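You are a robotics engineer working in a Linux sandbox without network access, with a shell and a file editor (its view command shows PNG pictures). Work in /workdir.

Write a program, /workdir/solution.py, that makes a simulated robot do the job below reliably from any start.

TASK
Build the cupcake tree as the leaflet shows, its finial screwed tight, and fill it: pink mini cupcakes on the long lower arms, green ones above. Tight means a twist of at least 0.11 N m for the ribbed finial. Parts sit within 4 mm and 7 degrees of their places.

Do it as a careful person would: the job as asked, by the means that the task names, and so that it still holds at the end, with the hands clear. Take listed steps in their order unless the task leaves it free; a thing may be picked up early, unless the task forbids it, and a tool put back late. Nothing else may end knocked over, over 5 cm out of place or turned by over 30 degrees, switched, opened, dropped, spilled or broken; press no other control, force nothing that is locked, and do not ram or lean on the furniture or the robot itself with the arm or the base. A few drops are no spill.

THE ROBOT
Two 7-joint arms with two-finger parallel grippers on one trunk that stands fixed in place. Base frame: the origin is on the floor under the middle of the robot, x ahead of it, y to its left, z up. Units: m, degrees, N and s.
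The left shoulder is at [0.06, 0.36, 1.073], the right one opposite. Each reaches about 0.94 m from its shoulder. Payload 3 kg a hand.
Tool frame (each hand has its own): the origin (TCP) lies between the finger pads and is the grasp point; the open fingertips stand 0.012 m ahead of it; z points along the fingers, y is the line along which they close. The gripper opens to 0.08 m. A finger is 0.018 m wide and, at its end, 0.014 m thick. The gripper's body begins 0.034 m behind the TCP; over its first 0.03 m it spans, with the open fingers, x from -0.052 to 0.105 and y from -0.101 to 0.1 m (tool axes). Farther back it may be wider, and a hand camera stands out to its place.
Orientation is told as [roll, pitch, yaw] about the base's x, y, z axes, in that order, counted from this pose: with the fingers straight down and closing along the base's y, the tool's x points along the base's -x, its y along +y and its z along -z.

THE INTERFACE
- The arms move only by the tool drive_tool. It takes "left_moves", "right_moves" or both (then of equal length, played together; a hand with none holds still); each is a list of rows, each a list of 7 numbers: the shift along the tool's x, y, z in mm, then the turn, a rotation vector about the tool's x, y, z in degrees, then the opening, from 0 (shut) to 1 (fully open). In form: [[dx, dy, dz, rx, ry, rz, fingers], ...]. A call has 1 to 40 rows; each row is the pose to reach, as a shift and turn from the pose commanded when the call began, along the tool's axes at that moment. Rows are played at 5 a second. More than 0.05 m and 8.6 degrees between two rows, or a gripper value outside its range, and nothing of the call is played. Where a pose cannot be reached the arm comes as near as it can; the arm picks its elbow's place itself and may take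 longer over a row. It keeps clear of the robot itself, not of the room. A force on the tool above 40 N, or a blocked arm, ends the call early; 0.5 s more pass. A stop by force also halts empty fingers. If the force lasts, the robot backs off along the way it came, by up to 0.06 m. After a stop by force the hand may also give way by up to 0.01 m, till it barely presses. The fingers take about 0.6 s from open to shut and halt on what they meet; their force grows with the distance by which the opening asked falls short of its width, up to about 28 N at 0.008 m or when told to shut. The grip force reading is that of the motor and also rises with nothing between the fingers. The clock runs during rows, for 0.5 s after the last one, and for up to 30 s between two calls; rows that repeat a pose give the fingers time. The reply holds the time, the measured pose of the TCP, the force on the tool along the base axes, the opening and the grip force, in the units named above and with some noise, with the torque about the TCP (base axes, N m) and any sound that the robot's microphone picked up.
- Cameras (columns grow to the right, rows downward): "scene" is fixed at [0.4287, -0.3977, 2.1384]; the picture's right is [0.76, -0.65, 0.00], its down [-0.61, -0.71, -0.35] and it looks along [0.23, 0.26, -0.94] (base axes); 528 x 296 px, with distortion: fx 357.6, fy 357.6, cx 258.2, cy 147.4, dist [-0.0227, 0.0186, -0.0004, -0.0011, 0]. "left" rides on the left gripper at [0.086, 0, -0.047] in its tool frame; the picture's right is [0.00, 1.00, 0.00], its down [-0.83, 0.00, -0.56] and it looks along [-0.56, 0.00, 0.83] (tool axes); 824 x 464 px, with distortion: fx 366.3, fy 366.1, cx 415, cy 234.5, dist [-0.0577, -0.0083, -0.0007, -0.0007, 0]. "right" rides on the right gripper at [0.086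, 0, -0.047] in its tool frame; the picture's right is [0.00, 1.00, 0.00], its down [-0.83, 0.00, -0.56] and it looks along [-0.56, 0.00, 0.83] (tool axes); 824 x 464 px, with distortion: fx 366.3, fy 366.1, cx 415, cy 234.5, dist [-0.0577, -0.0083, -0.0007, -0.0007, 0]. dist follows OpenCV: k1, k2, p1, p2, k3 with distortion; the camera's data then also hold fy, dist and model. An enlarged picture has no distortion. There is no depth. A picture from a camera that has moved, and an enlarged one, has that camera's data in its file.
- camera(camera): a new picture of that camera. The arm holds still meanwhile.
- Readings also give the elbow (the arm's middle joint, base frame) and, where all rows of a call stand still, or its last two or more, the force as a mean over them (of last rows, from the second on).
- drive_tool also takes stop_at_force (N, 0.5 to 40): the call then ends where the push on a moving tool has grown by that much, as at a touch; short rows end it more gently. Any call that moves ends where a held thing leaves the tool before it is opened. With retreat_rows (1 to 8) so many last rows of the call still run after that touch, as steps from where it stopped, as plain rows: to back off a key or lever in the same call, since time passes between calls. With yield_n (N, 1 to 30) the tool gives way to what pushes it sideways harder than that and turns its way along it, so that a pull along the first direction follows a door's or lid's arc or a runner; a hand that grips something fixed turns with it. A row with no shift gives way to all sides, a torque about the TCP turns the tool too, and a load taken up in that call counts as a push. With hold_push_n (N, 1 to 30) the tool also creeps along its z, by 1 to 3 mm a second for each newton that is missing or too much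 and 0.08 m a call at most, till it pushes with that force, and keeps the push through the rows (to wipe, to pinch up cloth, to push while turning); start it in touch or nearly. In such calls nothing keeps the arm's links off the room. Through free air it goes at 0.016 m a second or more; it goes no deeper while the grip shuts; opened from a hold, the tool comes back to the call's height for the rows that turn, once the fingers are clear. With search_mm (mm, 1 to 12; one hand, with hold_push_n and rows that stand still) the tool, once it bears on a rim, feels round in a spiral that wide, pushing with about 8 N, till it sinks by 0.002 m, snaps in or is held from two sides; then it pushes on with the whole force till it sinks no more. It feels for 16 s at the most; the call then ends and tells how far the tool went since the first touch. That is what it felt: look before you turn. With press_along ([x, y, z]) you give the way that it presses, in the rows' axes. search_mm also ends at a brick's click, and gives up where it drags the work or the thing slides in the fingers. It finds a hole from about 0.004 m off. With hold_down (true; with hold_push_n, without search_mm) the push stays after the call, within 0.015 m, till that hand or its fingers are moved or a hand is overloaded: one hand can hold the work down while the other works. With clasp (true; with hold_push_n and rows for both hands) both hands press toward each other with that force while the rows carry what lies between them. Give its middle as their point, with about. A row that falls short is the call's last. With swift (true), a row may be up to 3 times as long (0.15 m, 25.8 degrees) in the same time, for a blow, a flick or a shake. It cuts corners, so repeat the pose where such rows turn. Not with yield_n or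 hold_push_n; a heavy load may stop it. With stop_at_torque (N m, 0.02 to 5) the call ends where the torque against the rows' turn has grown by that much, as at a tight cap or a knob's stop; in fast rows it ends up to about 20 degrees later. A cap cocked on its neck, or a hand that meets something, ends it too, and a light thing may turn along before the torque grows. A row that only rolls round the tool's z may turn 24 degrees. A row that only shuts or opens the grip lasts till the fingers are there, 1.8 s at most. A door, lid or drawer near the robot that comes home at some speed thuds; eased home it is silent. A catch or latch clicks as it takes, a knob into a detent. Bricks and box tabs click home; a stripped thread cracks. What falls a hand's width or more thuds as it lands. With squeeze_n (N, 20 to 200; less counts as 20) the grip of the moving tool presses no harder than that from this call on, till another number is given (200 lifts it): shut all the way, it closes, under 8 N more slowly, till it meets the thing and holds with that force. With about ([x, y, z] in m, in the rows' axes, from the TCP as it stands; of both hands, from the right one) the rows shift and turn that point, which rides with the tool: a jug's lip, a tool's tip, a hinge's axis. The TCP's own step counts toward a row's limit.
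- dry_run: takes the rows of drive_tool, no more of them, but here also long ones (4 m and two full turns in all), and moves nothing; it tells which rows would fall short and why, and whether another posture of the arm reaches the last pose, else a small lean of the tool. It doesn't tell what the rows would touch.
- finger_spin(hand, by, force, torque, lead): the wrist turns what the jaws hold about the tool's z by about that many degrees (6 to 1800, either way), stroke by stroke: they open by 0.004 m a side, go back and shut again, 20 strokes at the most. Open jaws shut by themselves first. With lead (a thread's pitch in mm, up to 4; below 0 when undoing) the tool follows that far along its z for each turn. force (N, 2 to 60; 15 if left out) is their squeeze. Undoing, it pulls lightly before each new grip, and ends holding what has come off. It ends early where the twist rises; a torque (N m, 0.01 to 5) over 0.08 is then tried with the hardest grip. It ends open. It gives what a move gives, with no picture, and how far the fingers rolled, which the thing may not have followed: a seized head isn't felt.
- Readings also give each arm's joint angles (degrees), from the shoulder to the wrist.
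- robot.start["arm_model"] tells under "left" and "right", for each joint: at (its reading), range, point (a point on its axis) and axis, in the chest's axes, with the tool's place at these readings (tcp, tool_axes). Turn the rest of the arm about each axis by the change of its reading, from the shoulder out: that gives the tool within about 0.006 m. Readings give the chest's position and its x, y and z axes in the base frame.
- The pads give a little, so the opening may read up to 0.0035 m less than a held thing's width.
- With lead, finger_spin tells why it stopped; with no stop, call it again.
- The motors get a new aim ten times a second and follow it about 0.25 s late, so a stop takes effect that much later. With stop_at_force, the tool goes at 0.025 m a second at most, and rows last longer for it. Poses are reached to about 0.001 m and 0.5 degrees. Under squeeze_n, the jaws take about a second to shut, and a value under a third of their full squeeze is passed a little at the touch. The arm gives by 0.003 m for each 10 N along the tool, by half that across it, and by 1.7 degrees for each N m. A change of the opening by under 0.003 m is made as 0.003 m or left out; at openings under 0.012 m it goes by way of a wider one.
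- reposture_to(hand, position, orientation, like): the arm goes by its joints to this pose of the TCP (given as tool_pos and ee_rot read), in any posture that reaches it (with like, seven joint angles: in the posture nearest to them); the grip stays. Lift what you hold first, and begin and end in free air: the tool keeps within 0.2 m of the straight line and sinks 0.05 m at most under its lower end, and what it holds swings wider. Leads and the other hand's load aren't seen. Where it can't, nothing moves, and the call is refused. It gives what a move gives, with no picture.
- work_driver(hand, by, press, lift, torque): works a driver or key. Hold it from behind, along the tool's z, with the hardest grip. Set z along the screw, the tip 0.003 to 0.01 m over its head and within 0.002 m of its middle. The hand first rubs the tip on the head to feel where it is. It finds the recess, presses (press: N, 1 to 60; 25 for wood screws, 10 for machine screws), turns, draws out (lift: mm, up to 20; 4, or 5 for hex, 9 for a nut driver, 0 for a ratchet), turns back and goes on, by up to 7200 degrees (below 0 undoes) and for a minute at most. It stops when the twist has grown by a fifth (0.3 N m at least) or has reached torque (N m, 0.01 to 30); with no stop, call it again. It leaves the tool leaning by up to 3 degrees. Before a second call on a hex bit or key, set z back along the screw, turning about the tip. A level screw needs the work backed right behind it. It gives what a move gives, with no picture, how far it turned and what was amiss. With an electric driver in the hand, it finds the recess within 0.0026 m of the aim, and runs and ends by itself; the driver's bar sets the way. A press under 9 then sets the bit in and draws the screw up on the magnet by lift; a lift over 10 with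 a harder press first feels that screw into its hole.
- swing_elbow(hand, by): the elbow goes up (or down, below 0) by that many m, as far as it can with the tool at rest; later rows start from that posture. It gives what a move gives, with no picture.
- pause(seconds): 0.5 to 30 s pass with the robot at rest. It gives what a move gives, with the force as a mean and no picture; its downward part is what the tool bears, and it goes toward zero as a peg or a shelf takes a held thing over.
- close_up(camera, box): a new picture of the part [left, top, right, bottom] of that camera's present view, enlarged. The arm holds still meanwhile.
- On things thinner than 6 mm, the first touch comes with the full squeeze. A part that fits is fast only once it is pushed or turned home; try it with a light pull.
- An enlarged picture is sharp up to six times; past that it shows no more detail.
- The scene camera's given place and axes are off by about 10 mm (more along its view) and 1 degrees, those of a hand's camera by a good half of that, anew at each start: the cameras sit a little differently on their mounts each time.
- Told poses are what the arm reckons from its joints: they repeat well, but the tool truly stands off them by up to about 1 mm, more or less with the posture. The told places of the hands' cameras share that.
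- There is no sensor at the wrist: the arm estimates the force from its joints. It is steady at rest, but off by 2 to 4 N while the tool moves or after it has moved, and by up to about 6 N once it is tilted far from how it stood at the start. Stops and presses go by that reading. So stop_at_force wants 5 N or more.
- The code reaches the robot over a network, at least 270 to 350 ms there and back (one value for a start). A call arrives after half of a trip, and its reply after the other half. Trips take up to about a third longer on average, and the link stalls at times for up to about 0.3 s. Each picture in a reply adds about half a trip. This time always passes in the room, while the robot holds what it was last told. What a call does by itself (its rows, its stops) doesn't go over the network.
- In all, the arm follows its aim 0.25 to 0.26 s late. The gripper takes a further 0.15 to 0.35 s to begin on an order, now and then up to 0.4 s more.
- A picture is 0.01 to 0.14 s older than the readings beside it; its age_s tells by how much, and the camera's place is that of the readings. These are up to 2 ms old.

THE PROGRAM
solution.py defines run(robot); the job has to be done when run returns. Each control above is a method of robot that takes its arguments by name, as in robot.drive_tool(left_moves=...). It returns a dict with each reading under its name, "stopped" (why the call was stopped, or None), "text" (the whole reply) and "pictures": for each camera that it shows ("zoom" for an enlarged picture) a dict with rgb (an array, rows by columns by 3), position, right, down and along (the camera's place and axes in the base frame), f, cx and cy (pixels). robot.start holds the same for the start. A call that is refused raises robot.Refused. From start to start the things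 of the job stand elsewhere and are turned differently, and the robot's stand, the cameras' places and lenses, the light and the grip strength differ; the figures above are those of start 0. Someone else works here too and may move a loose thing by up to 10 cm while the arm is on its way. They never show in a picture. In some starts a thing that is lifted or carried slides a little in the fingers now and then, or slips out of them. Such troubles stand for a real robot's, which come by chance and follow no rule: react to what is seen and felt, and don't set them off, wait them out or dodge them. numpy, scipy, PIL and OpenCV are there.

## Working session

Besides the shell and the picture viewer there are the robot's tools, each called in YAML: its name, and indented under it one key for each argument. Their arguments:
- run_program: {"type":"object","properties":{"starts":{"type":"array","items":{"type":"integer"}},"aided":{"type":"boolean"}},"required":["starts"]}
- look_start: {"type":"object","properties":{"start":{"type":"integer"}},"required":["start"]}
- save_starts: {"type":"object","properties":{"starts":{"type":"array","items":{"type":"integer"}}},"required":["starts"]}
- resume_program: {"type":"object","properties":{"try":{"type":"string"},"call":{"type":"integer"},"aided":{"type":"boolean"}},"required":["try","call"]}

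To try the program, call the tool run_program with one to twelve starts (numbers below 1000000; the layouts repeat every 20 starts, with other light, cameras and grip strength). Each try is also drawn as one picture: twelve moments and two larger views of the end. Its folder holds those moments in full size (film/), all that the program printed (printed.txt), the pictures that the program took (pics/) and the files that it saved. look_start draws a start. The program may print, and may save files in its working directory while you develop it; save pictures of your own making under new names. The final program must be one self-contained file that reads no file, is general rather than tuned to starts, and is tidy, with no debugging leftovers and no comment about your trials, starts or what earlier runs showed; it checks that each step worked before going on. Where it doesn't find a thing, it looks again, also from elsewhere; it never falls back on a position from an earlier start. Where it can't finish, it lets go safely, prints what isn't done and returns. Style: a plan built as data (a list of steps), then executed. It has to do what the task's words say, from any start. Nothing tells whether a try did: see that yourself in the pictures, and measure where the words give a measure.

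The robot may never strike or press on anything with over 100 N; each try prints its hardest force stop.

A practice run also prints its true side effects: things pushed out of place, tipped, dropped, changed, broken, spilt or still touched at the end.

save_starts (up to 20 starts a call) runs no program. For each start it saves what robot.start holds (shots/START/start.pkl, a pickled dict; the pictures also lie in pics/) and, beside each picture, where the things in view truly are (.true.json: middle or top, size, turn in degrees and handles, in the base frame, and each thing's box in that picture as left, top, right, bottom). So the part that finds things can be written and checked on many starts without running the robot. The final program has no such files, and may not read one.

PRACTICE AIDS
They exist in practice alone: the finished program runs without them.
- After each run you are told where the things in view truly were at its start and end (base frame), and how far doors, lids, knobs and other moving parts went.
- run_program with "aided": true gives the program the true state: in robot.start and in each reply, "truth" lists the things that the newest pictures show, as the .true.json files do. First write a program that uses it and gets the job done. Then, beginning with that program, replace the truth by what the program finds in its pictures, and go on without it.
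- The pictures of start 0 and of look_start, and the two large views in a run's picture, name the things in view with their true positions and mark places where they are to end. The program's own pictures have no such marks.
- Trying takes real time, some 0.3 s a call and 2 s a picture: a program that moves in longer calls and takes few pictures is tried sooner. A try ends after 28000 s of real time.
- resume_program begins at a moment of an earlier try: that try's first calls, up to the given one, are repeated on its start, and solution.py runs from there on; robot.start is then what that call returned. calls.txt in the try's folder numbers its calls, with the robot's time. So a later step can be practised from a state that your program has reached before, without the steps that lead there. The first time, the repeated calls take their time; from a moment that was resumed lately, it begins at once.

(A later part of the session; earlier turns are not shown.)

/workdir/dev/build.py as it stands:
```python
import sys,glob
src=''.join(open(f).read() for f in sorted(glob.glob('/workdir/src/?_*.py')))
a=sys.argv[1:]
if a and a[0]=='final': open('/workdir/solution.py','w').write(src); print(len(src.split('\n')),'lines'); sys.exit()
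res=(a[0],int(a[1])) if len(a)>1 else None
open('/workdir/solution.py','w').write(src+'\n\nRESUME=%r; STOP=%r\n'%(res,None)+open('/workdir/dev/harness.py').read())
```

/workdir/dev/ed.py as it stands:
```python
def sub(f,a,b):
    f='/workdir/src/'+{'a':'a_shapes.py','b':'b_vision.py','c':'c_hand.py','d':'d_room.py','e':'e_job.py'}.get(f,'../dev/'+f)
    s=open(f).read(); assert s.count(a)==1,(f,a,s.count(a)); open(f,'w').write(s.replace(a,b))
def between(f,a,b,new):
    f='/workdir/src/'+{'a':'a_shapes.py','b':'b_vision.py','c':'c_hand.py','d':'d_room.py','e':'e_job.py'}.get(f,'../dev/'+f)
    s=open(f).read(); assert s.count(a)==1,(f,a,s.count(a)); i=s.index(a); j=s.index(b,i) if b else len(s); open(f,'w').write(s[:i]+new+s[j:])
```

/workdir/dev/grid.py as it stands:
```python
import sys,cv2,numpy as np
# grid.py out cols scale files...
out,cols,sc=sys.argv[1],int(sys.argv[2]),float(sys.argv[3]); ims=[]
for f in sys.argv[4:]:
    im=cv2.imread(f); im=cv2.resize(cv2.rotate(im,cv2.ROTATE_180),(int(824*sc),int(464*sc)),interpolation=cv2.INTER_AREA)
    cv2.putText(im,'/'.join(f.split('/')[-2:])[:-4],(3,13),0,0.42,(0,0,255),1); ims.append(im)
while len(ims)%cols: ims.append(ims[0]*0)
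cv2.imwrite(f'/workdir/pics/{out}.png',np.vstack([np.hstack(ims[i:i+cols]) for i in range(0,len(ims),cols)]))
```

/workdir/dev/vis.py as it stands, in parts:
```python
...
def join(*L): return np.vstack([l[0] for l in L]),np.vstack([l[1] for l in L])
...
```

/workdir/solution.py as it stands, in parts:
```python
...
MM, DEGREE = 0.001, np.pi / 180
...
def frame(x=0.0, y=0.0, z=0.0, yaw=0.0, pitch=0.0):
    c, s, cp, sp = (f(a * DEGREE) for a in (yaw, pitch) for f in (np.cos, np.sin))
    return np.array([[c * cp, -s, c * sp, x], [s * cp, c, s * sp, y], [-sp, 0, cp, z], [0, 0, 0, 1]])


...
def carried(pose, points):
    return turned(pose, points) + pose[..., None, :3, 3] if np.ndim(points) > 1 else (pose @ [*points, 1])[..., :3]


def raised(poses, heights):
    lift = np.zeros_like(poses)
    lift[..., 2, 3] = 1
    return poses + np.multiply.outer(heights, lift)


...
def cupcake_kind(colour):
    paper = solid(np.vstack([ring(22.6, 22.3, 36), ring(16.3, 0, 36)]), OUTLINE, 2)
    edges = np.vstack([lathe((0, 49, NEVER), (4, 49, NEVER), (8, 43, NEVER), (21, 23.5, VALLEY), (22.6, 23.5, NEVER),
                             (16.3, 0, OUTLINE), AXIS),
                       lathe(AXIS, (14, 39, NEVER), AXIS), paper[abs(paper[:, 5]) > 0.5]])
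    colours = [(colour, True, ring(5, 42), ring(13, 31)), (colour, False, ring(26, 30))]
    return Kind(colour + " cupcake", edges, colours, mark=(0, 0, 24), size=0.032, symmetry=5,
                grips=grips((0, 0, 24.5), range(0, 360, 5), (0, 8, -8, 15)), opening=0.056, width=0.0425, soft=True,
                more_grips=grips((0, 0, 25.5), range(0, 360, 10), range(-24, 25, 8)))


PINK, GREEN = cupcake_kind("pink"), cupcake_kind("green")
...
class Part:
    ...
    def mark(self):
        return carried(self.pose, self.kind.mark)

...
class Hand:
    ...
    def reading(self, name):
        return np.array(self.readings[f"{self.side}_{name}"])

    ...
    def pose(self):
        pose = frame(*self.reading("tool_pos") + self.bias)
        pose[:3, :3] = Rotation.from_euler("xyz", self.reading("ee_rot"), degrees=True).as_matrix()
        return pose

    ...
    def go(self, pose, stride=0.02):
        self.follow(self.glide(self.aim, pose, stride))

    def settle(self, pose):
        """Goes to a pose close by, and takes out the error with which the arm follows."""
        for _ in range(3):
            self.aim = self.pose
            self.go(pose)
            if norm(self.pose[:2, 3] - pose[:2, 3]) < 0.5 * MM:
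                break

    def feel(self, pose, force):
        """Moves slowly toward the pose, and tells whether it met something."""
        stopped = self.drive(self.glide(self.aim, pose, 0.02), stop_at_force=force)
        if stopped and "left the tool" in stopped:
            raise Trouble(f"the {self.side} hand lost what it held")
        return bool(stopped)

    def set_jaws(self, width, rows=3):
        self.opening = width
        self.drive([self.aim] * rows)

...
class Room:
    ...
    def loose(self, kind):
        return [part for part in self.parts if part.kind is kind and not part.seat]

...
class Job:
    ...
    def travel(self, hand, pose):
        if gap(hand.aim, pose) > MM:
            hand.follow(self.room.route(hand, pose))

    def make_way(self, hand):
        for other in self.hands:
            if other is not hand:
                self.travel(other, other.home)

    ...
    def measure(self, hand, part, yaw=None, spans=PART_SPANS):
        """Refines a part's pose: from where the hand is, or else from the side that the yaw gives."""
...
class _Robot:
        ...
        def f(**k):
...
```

```bash
cd /workdir; for r in 007_start1 008_start1 009_start1 010_start1 011_start1; do echo "== $r"; wc -l runs/$r/solution.py; head -c 2500 runs/$r/printed.txt | cut -c1-200 | head -40; done
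```

```text
== 007_start1
77 runs/007_start1/solution.py
/workdir/runs/007_start1 True
go 8.8 [-0.5 -1.2 -0.2] [-0.08  0.06 -0.1 ] [0.8, -0.9, -2.4] [0.03, 0.19, -0.12]
pause 10.2 [-0.2 -1.3  0.1] [-0.06 -0.08 -0.1 ] [-0.8, -2.5, -1.1] [0.21, -0.01, -0.1]
pause 11.6 [-0.2 -1.3  0. ] [-0.06 -0.08 -0.1 ] [-0.8, -2.5, -1.2] [0.22, -0.03, -0.1]
pause 13.0 [-0.2 -1.3  0. ] [-0.06 -0.08 -0.1 ] [-0.5, -2.7, -1.2] [0.23, 0.01, -0.1]
[12.7, 52.9, 11.6, 60.6, -10.1, 67.3, -116.2]
corr 14.2 [ 0.1 -0.3  0.1] [-0.06 -0.08 -0.1 ] [-1.1, -1.9, -0.2] [0.14, 0.01, -0.11]
corr 15.5 [0.1 0.9 0. ] [-0.06 -0.08 -0.1 ] [-0.5, -1.6, -0.8] [0.18, 0.01, -0.08]
corr 16.8 [ 0.  -0.3  0.1] [-0.06 -0.08 -0.1 ] [-1.1, -0.6, 0.0] [0.05, 0.02, -0.14]
pause 18.7 [ 0.  -0.3  0.1] [-0.06 -0.08 -0.1 ] [-0.9, -0.4, 0.1] [0.04, 0.03, -0.13]
[0.2, 0, 0] 19.8 [ 0.  -0.3  0. ] [-0.06 -0.08 -0.1 ] [-0.9, -0.2, -0.4] [0.02, 0.04, -0.13]
[0.4, 0, 0] 20.9 [ 1.  -0.3 -0.3] [-0.06 -0.08 -0.1 ] [-1.2, -0.3, -0.7] [0.01, 0.09, -0.11]
[0, 0.2, 0] 22.0 [ 0.8 -1.2 -0.1] [-0.06 -0.08 -0.1 ] [-2.4, -0.5, 0.2] [0.11, -0.17, -0.17]
[-0.4, -0.4, 0] 23.1 [ 0.9 -0.3  0.1] [-0.06 -0.08 -0.1 ] [-1.4, -1.8, 0.2] [0.23, -0.05, -0.17]
[0, 0, 0.3] 24.2 [ 0.9 -0.3  0. ] [-0.06 -0.08 -0.1 ] [-1.5, -1.6, 0.3] [0.21, -0.07, -0.19]
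[0, 0, 5] 25.3 [ 0.8 -0.2 -5. ] [-0.06 -0.08 -0.1 ] [-1.6, -1.6, 0.1] [0.22, -0.06, -0.13]
[0, 0, 5] 26.4 [  0.6  -0.5 -10.5] [-0.06 -0.08 -0.1 ] [-2.8, -1.1, -2.2] [0.15, -0.14, -0.08]
[0, 0, 10] 27.6 [  0.4  -0.3 -20. ] [-0.06 -0.08 -0.1 ] [-0.6, -0.2, -0.3] [-0.01, -0.02, -0.03]
[0, 0, -20] 28.8 [ 0.6  0.  -0.6] [0.13 0.15 0.3 ] [0.2, -1.1, -0.8] [0.2, 0.26, -0.03]
slow down 30.6 [  0.5  -0.5 -25.3] [0.05 0.22 0.4 ] [-0.3, -1.1, -1.8] [0.12, 0.03, 0.05]
None
pause 32.5 [  0.6  -0.5 -25.2] [0.05 0.22 0.4 ] [-0.3, -1.5, -1.5] [0.15, 0.03, 0.05]
['stopped', 'text', '4.03 times; it has an f, cx and cy of its own', 'truth', 'pictures']
['stopped', 'text', 'taken', 'truth', 'pictures']
48.0 35.3 0.048 0.0
47.199999999999996 36.5 0.048 0.1
46.4 37.5 0.048 0.1
44.800000000000004 39.1 0.045 0.1
44.0 40.3 0.045 0.1
40.0 41.8 0.04 0.1
40.8 42.9 0.04 0.1
36.0 44.4 0.036 0.0
== 008_start1
32 runs/008_start1/solution.py
5 at foot [0.795, -0.0499, 0.7786] (array([ 0. ,  0.1, -0.4]), array([-0.06, -0.13,  0.1 ])) F [-1.0, -1.4, -1.0] M [0.2, -0.03, -0.1] w 0.056 0.1 J [25. 76. -4. 40.  5. 65. 92.] 
6 grip [0.7944, -0.0503, 0.7784] (array([-0.6, -0.3, -0.6]), array([ 0. ,  0. , -0.1])) F [0.3, -2.0, -0.8] M [0.57, -0.77, -0.18] w 0.0374 37.0 J [25. 75. -4. 40.  5. 65. 92.] stops so far: 1, the ha
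7 lift [0.7944, -0.0504, 0.7913] (array([ 0. , -0.1,  0.9]), array([-0.06, -0.13,  0.2 ])) F [0.2, -1.4, -12.4] M [0.2, 0.18, -0.33] w 0.0374 36.8 J [25. 73. -4. 43.  5. 65. 91.] stops so far: 1, the 
8 carry [0.7519, -0.072, 0.7896] (array([-0.1,  0. , -1.4]), array([0.01, 0.14, 0.2 ])) F [-0.4, -1.6, -16.4] M [0.32, 0.18, -0.11] w 0.0373 37.3 J [24. 57. -2. 72.  2. 51. 72.] stops so far: 1, the h
9 down [0.7523, -0.0723, 0.7782] (array([ 0.3, -0.3,  7.2]), array([0. , 0. , 0.1])) F [-1.8, -0.8, -14.5] M [-0.02, 0.03, 0.04] w 0.0373 36.8 J [24. 59. -2. 71.  2. 50. 72.] stops so far: 1, the hard
meas [752.28 -72.69 790.76] 20.159932387707165 [-0.04 -0.02] 0.10556331127401421 99
16 at post [0.8551, -0.2089, 0.929] (array([0.1, 1.1, 1. ]), array([ 0. , -0.2,  0.1])) F [-2.1, -0.5, -0.4] M [0.01, -0.06, -0.04] w 0.0403 0.0 J [10. 50.  2. 69. -6. 47. 14.] stops so far: 1, the ha
17 grip [0.855, -0.209, 0.9291] (array([0. , 1. , 1.1]), array([-0.1 , -0.2 ,  0.07])) F [-1.3, -1.0, 0.4] M [-0.01, 0.04, -0.02] w 0.0159 36.6 J [10. 50.  2. 69. -6. 47. 14.] stops so far: 1, the har
18 lift [0.8551, -0.2091, 0.9638] (array([0.1, 0.9, 0.8]), array([ 0. , -0.1,  0.1])) F [-1.0, -1.6, -2.2] M [0.12, 0.0, -0.05] w 0.0159 37.2 J [10. 47.  2. 68. -6. 50. 14.] stops so far: 1, the harde
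19 lift [0.8553, -0.2092, 0.9984] (array([0.3, 0.8, 0.4]), array([ 0. , -0.1,  0.1])) F [1.1, -0.4, -0.2] M [-0.08, 0.22, -0.04] w 0.0159 37.4 J [10. 46.  2. 65. -6. 54. 14.] stops so far: 1, the hard
22 over [0.7529, -0.0732, 0.9832] (array([ 0.62, -0.51, -0.8 ]), array([-0.08,  0.11,  0.21])) F [0.4, -1.1, -2.0] M [0.0, 0.13, 0.01] w 0.0159 36.5 J [ 24.  34.  -1.  86. -11.  48.  40.] stops so far
== 009_start1
22 runs/009_start1/solution.py
33 at hub [0.6547, -0.1896, 0.8289] (array([-0.3,  0.4,  0.9]), array([-0.15, -0.16, -0.2 ])) F [-0.9, -0.5, -1.0] M [0.01, 0.01, -0.15] w 0.0798 0.1 J [ 22.  32.  -6. 112.   6.  36.  83.] stops so fa
34 grip [0.6546, -0.19, 0.8279] (array([-0.4,  0. , -0.1]), array([-0.15, -0.16, -0.2 ])) F [-0.4, -0.1, -1.9] M [0.0, 0.07, -0.17] w 0.0564 36.6 J [ 22.  32.  -6. 112.   6.  36.  83.] stops so far: 1
35 lift [0.6541, -0.1891, 0.8782] (array([-0.9,  0.9,  0.2]), array([-0.19, -0.07, -0.2 ])) F [-1.2, -0.2, -1.9] M [0.05, -0.07, -0.14] w 0.0563 37.2 J [ 23.  27.  -7. 112.   5.  41.  83.] stops so fa
38 over [0.7522, -0.0728, 1.0756] (array([-0.1, -0.1,  0.6]), array([-0.09,  0.03, -0.2 ])) F [-1.9, -1.1, -0.9] M [-0.02, -0.13, -0.07] w 0.0563 37.3 J [22. 41.  0. 57. -0. 82. 43.] stops so far: 1, 
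40 over [0.7526, -0.0725, 1.0504] (array([0.3, 0.2, 0.4]), array([-0.09,  0.03, -0.3 ])) F [-1.3, 0.4, -1.9] M [0.1, 0.02, -0.05] w 0.0563 36.9 J [22. 41.  0. 61. -0. 78. 43.] stops so far: 1, the har
41 down [0.7524, -0.0725, 0.9454] (array([0.1, 0.2, 0.4]), array([ 0.09, -0.03, -0.3 ])) F [-1.0, -0.5, -1.0] M [0.15, 0.06, 0.01] w 0.0563 36.8 J [22. 44.  0. 71. -0. 64. 43.] stops so far: 1, the ha
43 open [0.7523, -0.0735, 0.946] (array([ 0. , -0.8,  1. ]), array([ 0.09, -0.03, -0.3 ])) F [1.0, -2.6, 0.0] M [0.19, 0.14, -0.04] w 0.08 0.1 J [22. 44.  0. 71. -0. 65. 43.] stops so far: 1, the hard
44 up [0.7522, -0.073, 1.0266] (array([-0.1, -0.3,  1.6]), array([ 0.09, -0.03, -0.3 ])) F [-0.2, -1.3, -0.8] M [0.12, 0.08, -0.11] w 0.08 0.1 J [22. 41.  0. 65. -0. 74. 43.] stops so far: 1, the hard
meas [752.44 -73.17 875.81] 80.295485725147 [0.05 0.14] 0.20405447235505952 124
50 at arm [0.7004, 0.3222, 0.7938] (array([0.4, 0.2, 3.8]), array([-0.2, -0.2, -0.2])) F [0.2, -0.8, 7.2] M [-0.12, -0.02, 0.03] w 0.0317 0.0 J [  -4.   40.    8.  105.   -8.   35. -172.] stops so far
52 grip [0.6997, 0.3222, 0.7902] (array([-0.3,  0.2,  0.2]), array([ 0.2,  0.1, -0.1])) F [1.5, -1.7, 1.6] M [-0.01, 0.08, 0.16] w 0.0072 37.4 J [  -4.   40.    7.  105.   -8.   36. -171.] stops so fa
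53 lift [0.6994, 0.323, 0.8303] (array([-0.6,  1. ,  0.3]), array([ 0.2,  0.1, -0.1])) F [-1.7, -3.0, -1.9] M [0.14, -0.33, -0.03] w 0.0072 37.1 J [  -4.   35.    8.  106.   -8.   39. -172.] stops so 
== 010_start1
27 runs/010_start1/solution.py
61 hover [0.7633, -0.0085, 0.9119] (array([-0.13,  0.4 , -0.6 ]), array([ 0.3 , -0.05, -0.  ])) F [-0.6, -1.0, 0.6] M [0.07, -0.1, 0.11] w 0.0072 37.2 J [ 25.  60.   6.  47.  -6.  72. -70.] stops so f
   inhand [45.78 -1.19 10.57] [-0.01 -0.2 ] 263
0 0 hover [-0.48  0.95  2.69]
   end [ 0.49  0.11 -8.3 ] [-2.93  1.12  0.7 ] None
   inhand [45.78 -1.19 10.57] [ 0.   -0.21] 262
0 1 hover [-0.47  1.46  2.8 ]
   end [ 0.49  1.33 -8.4 ] [-2.73 -0.67  1.4 ] None
   inhand [45.78 -1.18 10.57] [-0.   -0.21] 263
0 -1 hover [-0.52 -0.08  2.61]
   end [ 0.33 -0.73 -8.1 ] [-2.57  0.17  0.7 ] None
   inhand [45.78 -1.19 10.56] [-0.  -0.2] 262
1 0 hover [0.66 0.84 3.38]
   end [ 1.2   0.13 -8.3 ] [-2.76  0.14 -0.2 ] None
   inhand [45.78 -1.19 10.56] [-0.01 -0.2 ] 262
-1 0 hover [-1.74  1.13  2.8 ]
   end [-0.19  0.5  -8.7 ] [-2.64  1.17  1.  ] None
   inhand [45.78 -1.19 10.56] [-0.  -0.2] 260
0 2 hover [-0.55  2.57  3.18]
   end [ 0.5   1.84 -8.2 ] [-2.84 -1.2   1.2 ] None
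   inhand [45.78 -1.18 10.55] [-0.01 -0.2 ] 259
0 -2 hover [-0.74 -1.12  2.8 ]
99 None [0.7651, -0.0085, 0.9071] (array([-0.3 ,  0.74,  5.6 ]), array([ 0.1 , -0.02, -0.1 ])) F [-1.1, -1.2, 0.6] M [0.06, -0.25, -0.08] w 0.0072 37.2 J [ 25.  62.   7.  46.  -6.  73. -70.] stops so 
   end [ 0.68 -1.58 -2.4 ] [-1.37  0.88  0.6 ] stopped in row 5 (left hand): the force on the tool changed by as much as was asked; the commanded pose now lies on the row's line, as far along as the t
   inhand [45.78 -1.2  10.55] [-0.   -0.19] 261
2 0 hover [0.43 0.58 3.53]
   end [ 1.17 -0.28 -7.9 ] [-1.71  0.52  0.5 ] None
   inhand [45.78 -1.19 10.54] [-0.01 -0.2 ] 258
-2 0 hover [-3.25  0.77  3.83]
109 None [0.7634, -0.0117, 0.91] (array([ 0.31, -0.83,  8.5 ]), array([-0.31, -0.05, -0.2 ])) F [-1.2, -1.7, -0.9] M [0.2, -0.22, 0.11] w 0.0072 37.5 J [ 24.  61.   7.  47.  -6.  72. -70.] stops so fa
   end [-2.76 -0.45  0.5 ] [-1.88  0.9  -0.9 ] stopped in row 5 (left hand): the force on the tool changed by as much as was asked; the commanded pose now lies on the row's line, as far along as the t
   inhand [45.82 
== 011_start1
20 runs/011_start1/solution.py
12 at cake [0.6552, -0.3468, 0.7722] (array([ 0.2,  0.2, -0.8]), array([ 0. , -0.1,  0.1])) F [0.0, -0.5, -0.8] M [0.17, 0.13, -0.15] w 0.056 0.0 J [ 15.  37. -13. 115.  16.  29. -10.] 
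14 grip 45 [0.6552, -0.3468, 0.7724] (array([ 0.2,  0.2, -0.6]), array([ 0. , -0.1,  0.1])) F [-0.5, -1.3, -0.6] M [0.29, 0.12, -0.11] w 0.045 0.0 J [ 15.  37. -13. 115.  16.  29. -10.] 
15 lift [0.6548, -0.3464, 0.8227] (array([-0.2,  0.6, -0.3]), array([ 0. , -0.1,  0.1])) F [-1.1, -0.9, -2.4] M [0.07, 0.01, -0.05] w 0.045 0.0 J [ 16.  31. -15. 117.  14.  34.  -8.] 
17 down [0.6551, -0.3461, 0.7738] (array([ 0.1,  0.9, -0.2]), array([0. , 0. , 0.1])) F [-0.7, -1.3, -0.9] M [0.17, -0.04, -0.04] w 0.045 0.0 J [ 15.  37. -12. 115.  16.  29.  -9.] 
21 at cake [0.6549, -0.4214, 0.773] (array([-0.1,  0.6,  0. ]), array([ 0. , -0.1,  0. ])) F [-0.4, -2.0, -0.4] M [0.24, 0.09, -0.03] w 0.056 0.1 J [  9.  38. -14. 114.  17.  30. -18.] 
23 grip 44 [0.655, -0.4214, 0.7733] (array([0. , 0.6, 0.3]), array([ 0. , -0.1,  0.1])) F [-0.2, -1.5, 0.4] M [0.2, 0.06, -0.05] w 0.0441 0.5 J [  9.  38. -14. 114.  17.  30. -18.] 
24 lift [0.6549, -0.4218, 0.8228] (array([-0.1,  0.2, -0.2]), array([ 0. , -0.1,  0.1])) F [-0.5, -1.6, -1.0] M [0.12, 0.03, -0.18] w 0.0441 0.7 J [ 10.  31. -16. 116.  15.  34. -16.] 
26 down [0.6552, -0.4221, 0.7735] (array([ 0.2, -0.1, -0.5]), array([0., 0., 0.])) F [-1.5, -1.0, -0.1] M [0.07, -0.12, -0.05] w 0.0441 0.3 J [  8.  38. -14. 114.  17.  30. -17.] 
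30 at cake [0.7297, -0.3473, 0.7734] (array([-0.3, -0.3,  0.4]), array([ 0. , -0.1,  0. ])) F [-0.8, -1.0, 0.7] M [0.09, -0.02, -0.02] w 0.0562 0.1 J [ 12.  46. -12.  97.  14.  38.  -8.] 
32 grip 42.5 [0.7298, -0.3471, 0.7731] (array([-0.2, -0.1,  0.1]), array([ 0. , -0.1,  0.1])) F [-0.9, -1.6, 0.1] M [0.12, -0.01, 0.02] w 0.0423 0.5 J [ 12.  46. -12.  97.  14.  38.  -8.] stopped in r
33 lift [0.7297, -0.3469, 0.8231] (array([-0.1,  0.2,  0. ]), array([0., 0., 0.])) F [0.3, -0.9, -1.9] M [0.1, 0.09, -0.18] w 0.0423 1.3 J [ 13.  41. -13.  99.  13.  42.  -7.] 
35 down [0.7298, -0.3476, 0.7739] (array([ 0. , -0.5, -0.2]), array([0., 0., 0.])) F [-0.8, 0.5, 0.2] M [-0.01, 0.02, -0.17] w 0.0423 0.9 J [ 12.  46. -12.  97.  14.  38.  -7.] 
39 at cake [0.7302, -0.4217, 0.773] (array([0.2, 0.3, 0. ]), array([-0. ,  0. , -0.1])) F [-0.2, -1.5, 0.5] M [0.19, 0.07, -0.11] w 0.0563 0.0 J [  5.  47. -12.  96.  14.  38. -14.] 
41 grip 40
```

```bash
cd /workdir; cat runs/011_start1/solution.py; cut -c1-12,60-330 runs/011_start1/printed.txt | grep -i "grip\|lift" | cut -c1-260; for r in 012_start2 013_start2 014_start2 015_start10 016_start2; do echo "== $r"; grep -n -A12 "def pinch" runs/$r/solution.py | head -16; done; grep -h -i "pinch\|jaws" runs/01[2-6]*/printed.txt runs/01[2-6]*/log.txt 2>/dev/null | head -40
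```

```text
import sys; sys.path.insert(0,'/workdir/dev')
from bot import *
def run(robot):
    b=Bot(robot); h='right'
    b.go('left',[0.55,0.15,1.1],rot(0,0,0),g=0.25)
    b.go(h,*eye([0.55,0.15,1.22],0.4,-65,90),g=0.7); b.pic(h,'hand1')
    b.go('left',R=rot(0,0,-90)); b.pic(h,'hand2')
    b.go('left',R=rot(0,0,-180)); b.pic(h,'hand3')
    b.go('left',R=rot(0,0,-90)); b.go('left',[0.6,0.25,1.0],rot(0,0,0))
    b.go(h,[0.6,-0.35,0.95],rot(0,0,0))
    for (x,y),w in zip([(.655,-.347),(.655,-.422),(.73,-.347),(.73,-.422)],[45,44,42.5,40]):
        b.go(h,[x,y,0.84],g=0.7); b.go(h,[x,y,0.773],step=0.02,hold=1,tag='at cake'); b.pic(h,f'cpre{w}')
        b.go(h,g=w/80,hold=3,tag=f'grip {w}'); b.up(h,0.05,step=0.01,tag='lift'); b.pic(h,f'cheld{w}')
        b.up(h,-0.049,step=0.01,tag='down'); b.go(h,g=0.7,hold=2); b.up(h,0.07)
    h='left'
    b.go(h,[0.669,0.268,0.84],rot(0,0,0),g=0.22); b.go(h,[0.669,0.268,0.7935],step=0.01,hold=1,tag='at short'); b.pic(h,'spre')
    b.go(h,g=0,hold=3,tag='grip'); b.up(h,0.04,step=0.008,tag='lift'); b.pic(h,'sheld'); b.zoom(h,b.pose(h)[0]+[-0.015,0,-0.02],0.04,'sheldz')
    b.up(h,0.12)
    X=b.pose(h)[0]
    b.go('right',*eye(X,0.28,-55,90)); b.zoom('right',X,0.06,'sside')
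14 grip 45 [.6]), array([ 0. , -0.1,  0.1])) F [-0.5, -1.3, -0.6] M [0.29, 0.12, -0.11] w 0.045 0.0 J [ 15.  37. -13. 115.  16.  29. -10.] 
15 lift [0.6), array([ 0. , -0.1,  0.1])) F [-1.1, -0.9, -2.4] M [0.07, 0.01, -0.05] w 0.045 0.0 J [ 16.  31. -15. 117.  14.  34.  -8.] 
23 grip 44 [, array([ 0. , -0.1,  0.1])) F [-0.2, -1.5, 0.4] M [0.2, 0.06, -0.05] w 0.0441 0.5 J [  9.  38. -14. 114.  17.  30. -18.] 
24 lift [0.6), array([ 0. , -0.1,  0.1])) F [-0.5, -1.6, -1.0] M [0.12, 0.03, -0.18] w 0.0441 0.7 J [ 10.  31. -16. 116.  15.  34. -16.] 
32 grip 42.5 0.1]), array([ 0. , -0.1,  0.1])) F [-0.9, -1.6, 0.1] M [0.12, -0.01, 0.02] w 0.0423 0.5 J [ 12.  46. -12.  97.  14.  38.  -8.] stopped in row 3 (right hand): the held thing left the tool; the commanded pose is now the measured one
33 lift [0.7), array([0., 0., 0.])) F [0.3, -0.9, -1.9] M [0.1, 0.09, -0.18] w 0.0423 1.3 J [ 13.  41. -13.  99.  13.  42.  -7.] 
41 grip 40 [), array([-0. ,  0. , -0.1])) F [-0.3, -1.2, 0.4] M [0.18, 0.08, -0.09] w 0.0387 2.5 J [  5.  47. -12.  96.  14.  38. -14.] stopped in row 4 (right hand): the held thing left the tool; the commanded pose is now the measured one
42 lift [0.7 array([0., 0., 0.])) F [-0.9, -2.6, -2.4] M [0.28, 0.08, -0.25] w 0.0389 2.8 J [  6.  41. -13.  98.  12.  42. -13.] 
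50 grip [0.6, array([0.2, 0.2, 0.1])) F [0.3, -4.5, -1.7] M [0.2, -0.07, 0.03] w 0.0072 37.0 J [ 10.  36.  -2. 112.   1.  33.   8.] 
51 lift [0.6, array([0.3, 0.2, 0.1])) F [-2.4, -1.4, -1.2] M [0.08, -0.41, -0.13] w 0.0072 36.8 J [ 10.  31.  -2. 113.   1.  37.   8.] 
== 012_start2
== 013_start2
== 014_start2
== 015_start10
== 016_start2
```

```bash
cd /workdir; cat > dev/exp1.py <<'E'

def _run(robot):
    job=Job(robot); L,R=job.hands
    for h in job.hands: h.source=None
    cakes=job.room.loose(GREEN)+job.room.loose(PINK)
    def onto(h,part,yaw):
        h.opening=.056; job.make_way(h); g=inv(part.pose)@frame(*carried(part.pose,(0,0,.0245)),yaw)
        job.travel(h,part.pose@raised(g,.055)); job.measure(h,part); h.settle(part.pose@raised(g,.04)); h.feel(part.pose@g,6)
    def step(h,w,rows=1):
        t=h.readings['time_s']; h.set_jaws(w*MM,rows)
        return '%.1f:%.1f(%.1f)%s %.1fs'%(w,h.width*1e3,h.reading('gripper_force'),'S' if h.readings['stopped'] else '',h.readings['time_s']-t)
    def cycle(h,*ws):
        out=[step(h,w if w>0 else h.width*1e3+w) for w in ws]
        if h.width<.041: h.readings=robot.pause(seconds=1); out.append('pause %.1f(%.1f)'%(h.width*1e3,h.reading('gripper_force')))
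        print('X',' | '.join(out),flush=True); step(h,56)
    groups=[[(46.3,-2.3),(45.8,-2.3),(45.3,-2.3)],[(44,),(43.5,),(47.0,44.0)],[(44.8,-2.3),(44.3,-2.3)],[(45.3,-1.7),(44.8,-1.7)]]
    for part,group in zip(cakes,groups):
        onto(R,part,0 if part.mark[1]<-.4 else 45)
        for ws in group:
            print('X group',ws)
            for _ in range(11): cycle(R,*ws)
        R.go(raised(R.aim,.055))
E
python3 dev/build.py 024_start17 342; cat dev/exp1.py >> solution.py
```

```text
(no output)
```

resume_program:
  try: "024_start17"
  call: 342
  aided: true

```text
start 17: the program ran to its end; ended at 1318 s after 334 calls; force stops 0; side effects: none; picture: runs/026_start17/film.png
truly, at the start (base frame, m): cupcake tree foot middle [0.795, -0.05, 0.77], turned -60.0 degrees; six-sided post middle [0.855, -0.21, 0.858], turned -90.0 degrees; arm hub middle [0.655, -0.19, 0.79], turned -90.0 degrees; long cup arm middle [0.71, 0.322, 0.778], turned 0.0 degrees; pink mini cupcake middle [0.655, -0.272, 0.774], turned -90.0 degrees; long cup arm middle [0.71, 0.214, 0.778], turned 0.0 degrees; pink mini cupcake middle [0.655, -0.347, 0.774], turned -90.0 degrees; long cup arm middle [0.71, 0.106, 0.778], turned 0.0 degrees; pink mini cupcake middle [0.655, -0.422, 0.774], turned -90.0 degrees; arm hub middle [0.743, -0.19, 0.79], turned -90.0 degrees; short cup arm middle [0.69, 0.268, 0.778], turned 0.0 degrees; green mini cupcake middle [0.73, -0.272, 0.774], turned -90.0 degrees; short cup arm middle [0.69, 0.16, 0.778], turned 0.0 degrees; green mini cupcake middle [0.73, -0.347, 0.774], turned -90.0 degrees; short cup arm middle [0.69, 0.052, 0.778], turned 0.0 degrees; green mini cupcake middle [0.73, -0.422, 0.774], turned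 -90.0 degrees
truly, at the end (base frame, m): cupcake tree foot middle [0.751, -0.05, 0.77], turned -45.0 degrees; six-sided post middle [0.751, -0.05, 0.866], turned -106.0 degrees; arm hub middle [0.751, -0.05, 0.836], turned -47.0 degrees; long cup arm middle [0.677, -0.068, 0.873], turned -166.0 degrees; pink mini cupcake middle [0.828, -0.131, 0.91], turned -82.0 degrees; long cup arm middle [0.772, 0.023, 0.873], turned 73.0 degrees; pink mini cupcake middle [0.655, -0.347, 0.774], turned -90.0 degrees; long cup arm middle [0.803, -0.105, 0.873], turned -47.0 degrees; pink mini cupcake middle [0.641, -0.077, 0.911], turned -64.0 degrees; arm hub middle [0.751, -0.05, 0.916], turned -106.0 degrees; short cup arm middle [0.712, -0.01, 0.954], turned 134.0 degrees; green mini cupcake middle [0.73, -0.273, 0.774], turned -90.0 degrees; short cup arm middle [0.735, -0.104, 0.954], turned -106.0 degrees; green mini cupcake middle [0.73, -0.347, 0.774], turned -90.0 degrees; short cup arm middle [0.805, -0.037, 0.954], turned 14.0 degrees; green mini cupcake middle [0.73, -0.422, 0.774], turned -90.0 degrees
calls 676 time 1317.9 cpu 4 wall 959
```

```bash
cd /workdir; grep "^X\|Error\|Trace" runs/026_start17/log.txt | sed 's/ [0-9.]*s//g' | cut -c3-90 | awk '/group/{printf "\n%s\n",$0;next}{printf "%s ;; ",$0}' | sed 's/ | /|/g'
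```

```text
group (46.3, -2.3)
46.3:46.2(0.1)|43.9:43.5(0.4) ;; 46.3:46.5(0.1)|44.2:43.5(0.3) ;; 46.3:46.5(0.2)|44.2:43.7(1.0) ;; 46.3:46.5(0.0)|44.2:43.7(0.5) ;; 46.3:46.7(0.1)|44.4:43.7(0.8) ;; 46.3:46.7(0.1)|44.4:43.7(0.2) ;; 46.3:46.7(0.1)|44.4:43.9(0.9) ;; 46.3:46.0(0.0)|43.7:43.0(0.5) ;; 46.3:46.0(0.0)|43.7:43.2(0.7) ;; 46.3:46.2(0.1)|43.9:43.2(0.5) ;; 46.3:46.2(0.0)|43.9:43.5(0.6) ;; 
group (45.8, -2.3)
45.8:45.3(0.1)|43.0:42.6(0.9)S ;; 45.8:45.5(0.1)|43.2:42.8(0.9) ;; 45.8:45.8(0.1)|43.5:43.0(0.1) ;; 45.8:46.0(0.1)|43.7:43.0(0.8) ;; 45.8:46.0(0.0)|43.7:43.0(0.5) ;; 45.8:46.0(0.1)|43.7:43.2(0.4) ;; 45.8:46.2(0.1)|43.9:43.5(0.4) ;; 45.8:45.3(0.1)|43.0:42.6(1.1) ;; 45.8:45.5(0.0)|43.2:42.8(0.6) ;; 45.8:45.8(0.0)|43.5:43.0(0.5) ;; 45.8:46.0(0.1)|43.7:43.0(0.5) ;; 
group (45.3, -2.3)
45.3:45.1(0.1)|42.8:42.1(0.8)S ;; 45.3:45.3(0.1)|43.0:42.3(0.9) ;; 45.3:45.3(0.0)|43.0:42.6(0.4)S ;; 45.3:45.5(0.0)|43.2:42.8(0.5) ;; 45.3:45.8(0.2)|43.5:43.0(0.6) ;; 45.3:44.9(0.1)|42.6:42.1(0.3)S ;; 45.3:45.1(0.2)|42.8:42.3(0.7)S ;; 45.3:45.3(0.0)|43.0:42.6(0.5)S ;; 45.3:45.5(0.1)|43.2:42.8(0.0) ;; 45.3:45.8(0.0)|43.5:42.8(0.5) ;; 45.3:44.9(0.0)|42.6:42.1(0.3)S ;; 
group (44,)
44.0:44.2(0.2) ;; 44.0:44.2(0.6) ;; 44.0:44.4(0.5) ;; 44.0:44.4(0.1) ;; 44.0:44.4(0.3) ;; 44.0:44.4(0.3) ;; 44.0:42.3(2.4) ;; 44.0:43.9(0.0) ;; 44.0:44.2(0.5) ;; 44.0:44.2(0.3) ;; 44.0:44.4(0.2) ;; 
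group (43.5,)
43.5:43.5(0.6) ;; 43.5:43.5(0.3) ;; 43.5:43.9(0.0) ;; 43.5:41.6(0.7) ;; 43.5:44.6(0.0) ;; 43.5:43.9(0.1) ;; 43.5:42.1(1.8) ;; 43.5:41.9(2.2) ;; 43.5:42.1(2.7) ;; 43.5:41.9(2.1) ;; 43.5:38.2(13.2)|pause 43.9(0.2) ;; 
group (47.0, 44.0)
47.0:46.9(0.0)|44.0:43.9(0.0) ;; 47.0:46.9(0.2)|44.0:44.2(0.6) ;; 47.0:47.1(0.1)|44.0:44.2(0.1) ;; 47.0:47.1(0.1)|44.0:44.4(0.0) ;; 47.0:47.4(0.0)|44.0:44.4(0.5) ;; 47.0:47.4(0.0)|44.0:42.1(0.8) ;; 47.0:46.9(0.1)|44.0:44.2(0.0) ;; 47.0:47.1(0.1)|44.0:44.2(0.3) ;; 47.0:47.1(0.0)|44.0:44.4(0.3) ;; 47.0:47.4(0.0)|44.0:44.4(0.2) ;; 47.0:47.4(0.0)|44.0:41.9(1.2) ;; 
group (44.8, -2.3)
44.8:45.1(0.2)|42.8:42.3(1.0)S ;; 44.8:45.3(0.2)|43.0:42.6(1.0)S ;; 44.8:44.6(0.3)|42.3:35.4(8.8)S|pause 42.1(0.7) ;; 44.8:45.1(0.1)|42.8:42.3(0.5) ;; 44.8:44.4(0.1)|42.1:41.6(1.0)S ;; 44.8:44.4(0.0)|42.1:41.9(0.1)S ;; 44.8:44.9(0.0)|42.6:42.1(0.2) ;; 44.8:44.9(0.0)|42.6:42.1(0.7) ;; 44.8:45.1(0.0)|42.8:42.3(0.7) ;; 44.8:45.3(0.0)|43.0:42.6(1.1) ;; 44.8:44.4(0.0)|42.1:41.6(0.8)S ;; 
group (44.3, -2.3)
44.3:44.6(0.1)|42.3:41.9(0.6)S ;; 44.3:43.9(0.1)|41.6:34.5(8.6)S|pause 41.4(0.3) ;; 44.3:44.4(0.1)|42.1:41.6(1.1)S ;; 44.3:44.6(0.1)|42.3:41.9(0.5) ;; 44.3:44.9(0.0)|42.6:42.1(1.3) ;; 44.3:43.9(0.0)|41.6:41.2(0.9)S ;; 44.3:44.2(0.0)|41.9:41.4(1.1) ;; 44.3:44.4(0.1)|42.1:41.6(1.1) ;; 44.3:44.4(0.1)|42.1:41.6(0.5) ;; 44.3:44.6(0.0)|42.3:41.9(0.0) ;; 44.3:43.9(0.1)|41.6:41.2(0.9)S ;; 
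group (45.3, -1.7)
45.3:45.1(0.0)|43.4:45.1(0.1) ;; 45.3:45.1(0.1)|43.4:45.1(0.1) ;; 45.3:45.1(0.1)|43.4:45.1(0.0) ;; 45.3:45.1(0.1)|43.4:45.1(0.1) ;; 45.3:45.1(0.1)|43.4:45.1(0.0) ;; 45.3:45.1(0.1)|43.4:45.1(0.1) ;; 45.3:45.1(0.0)|43.4:45.1(0.0) ;; 45.3:45.1(0.0)|43.4:45.1(0.1) ;; 45.3:45.1(0.0)|43.4:45.1(0.1) ;; 45.3:45.1(0.1)|43.4:45.1(0.1) ;; 45.3:45.1(0.0)|43.4:45.1(0.1) ;; 
group (44.8, -1.7)
44.8:45.1(0.1)|43.4:45.1(0.0) ;; 44.8:45.1(0.0)|43.4:45.1(0.0) ;; 44.8:45.1(0.0)|43.4:45.1(0.1) ;; 44.8:45.1(0.0)|43.4:45.1(0.2) ;; 44.8:45.1(0.0)|43.4:45.1(0.2) ;; 44.8:45.1(0.0)|43.4:45.1(0.0) ;; 44.8:45.1(0.1)|43.4:45.1(0.0) ;; 44.8:45.1(0.0)|43.4:45.1(0.0) ;; 44.8:45.1(0.0)|43.4:45.1(0.0) ;; 44.8:45.1(0.0)|43.4:45.1(0.1) ;; 44.8:45.1(0.0)|43.4:45.1(0.1) ;; 
```

```bash
cd /workdir; ls runs/011_start1 | head -30; python3 dev/grid.py g1 2 0.7 $(ls runs/011_start1/*cpre45*.png runs/011_start1/*cheld45*.png runs/011_start1/*cpre44*.png runs/011_start1/*cheld44*.png 2>/dev/null)
```

```text
calls.txt
cheld40.pkl
cheld40.png
cheld42.5.pkl
cheld42.5.png
cheld44.pkl
cheld44.png
cheld45.pkl
cheld45.png
cpre40.pkl
cpre40.png
cpre42.5.pkl
cpre42.5.png
cpre44.pkl
cpre44.png
cpre45.pkl
cpre45.png
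film
film.png
hand1.pkl
hand1.png
hand2.pkl
hand2.png
hand3.pkl
hand3.png
pics
printed.txt
sheld.pkl
sheld.png
sheldz.pkl
```

View /workdir/pics/g1.png

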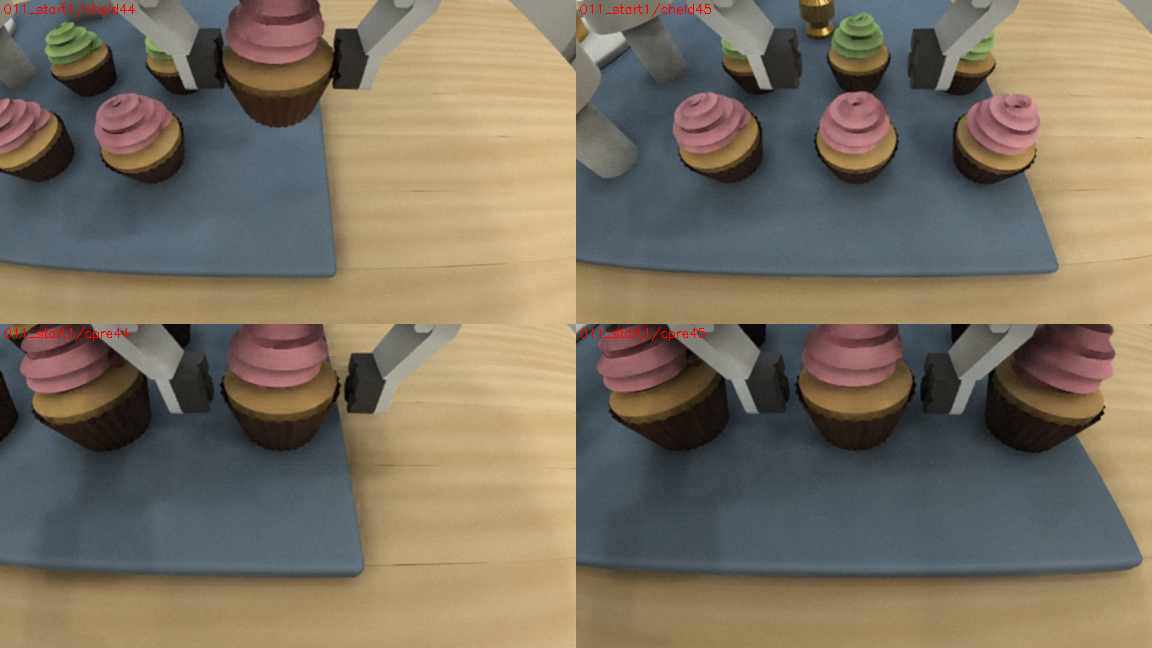

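```bash
cd /workdir/dev; python3 - <<'E'
from ed import *
sub('a','opening=0.056, width=0.0425, soft=True','opening=0.056, width=0.043, soft=True')
E
cd ..; python3 dev/build.py final; awk 'length>120' solution.py | wc -l; python3 -m pyflakes solution.py 2>&1 | head; nproc; free -g | head -2; du -sh runs
```

```text
1411 lines
0
python3.13: No module named pyflakes
2
               total        used        free      shared  buff/cache   available
Mem:               3           0           3           0           0           3
6.0G	runs
```

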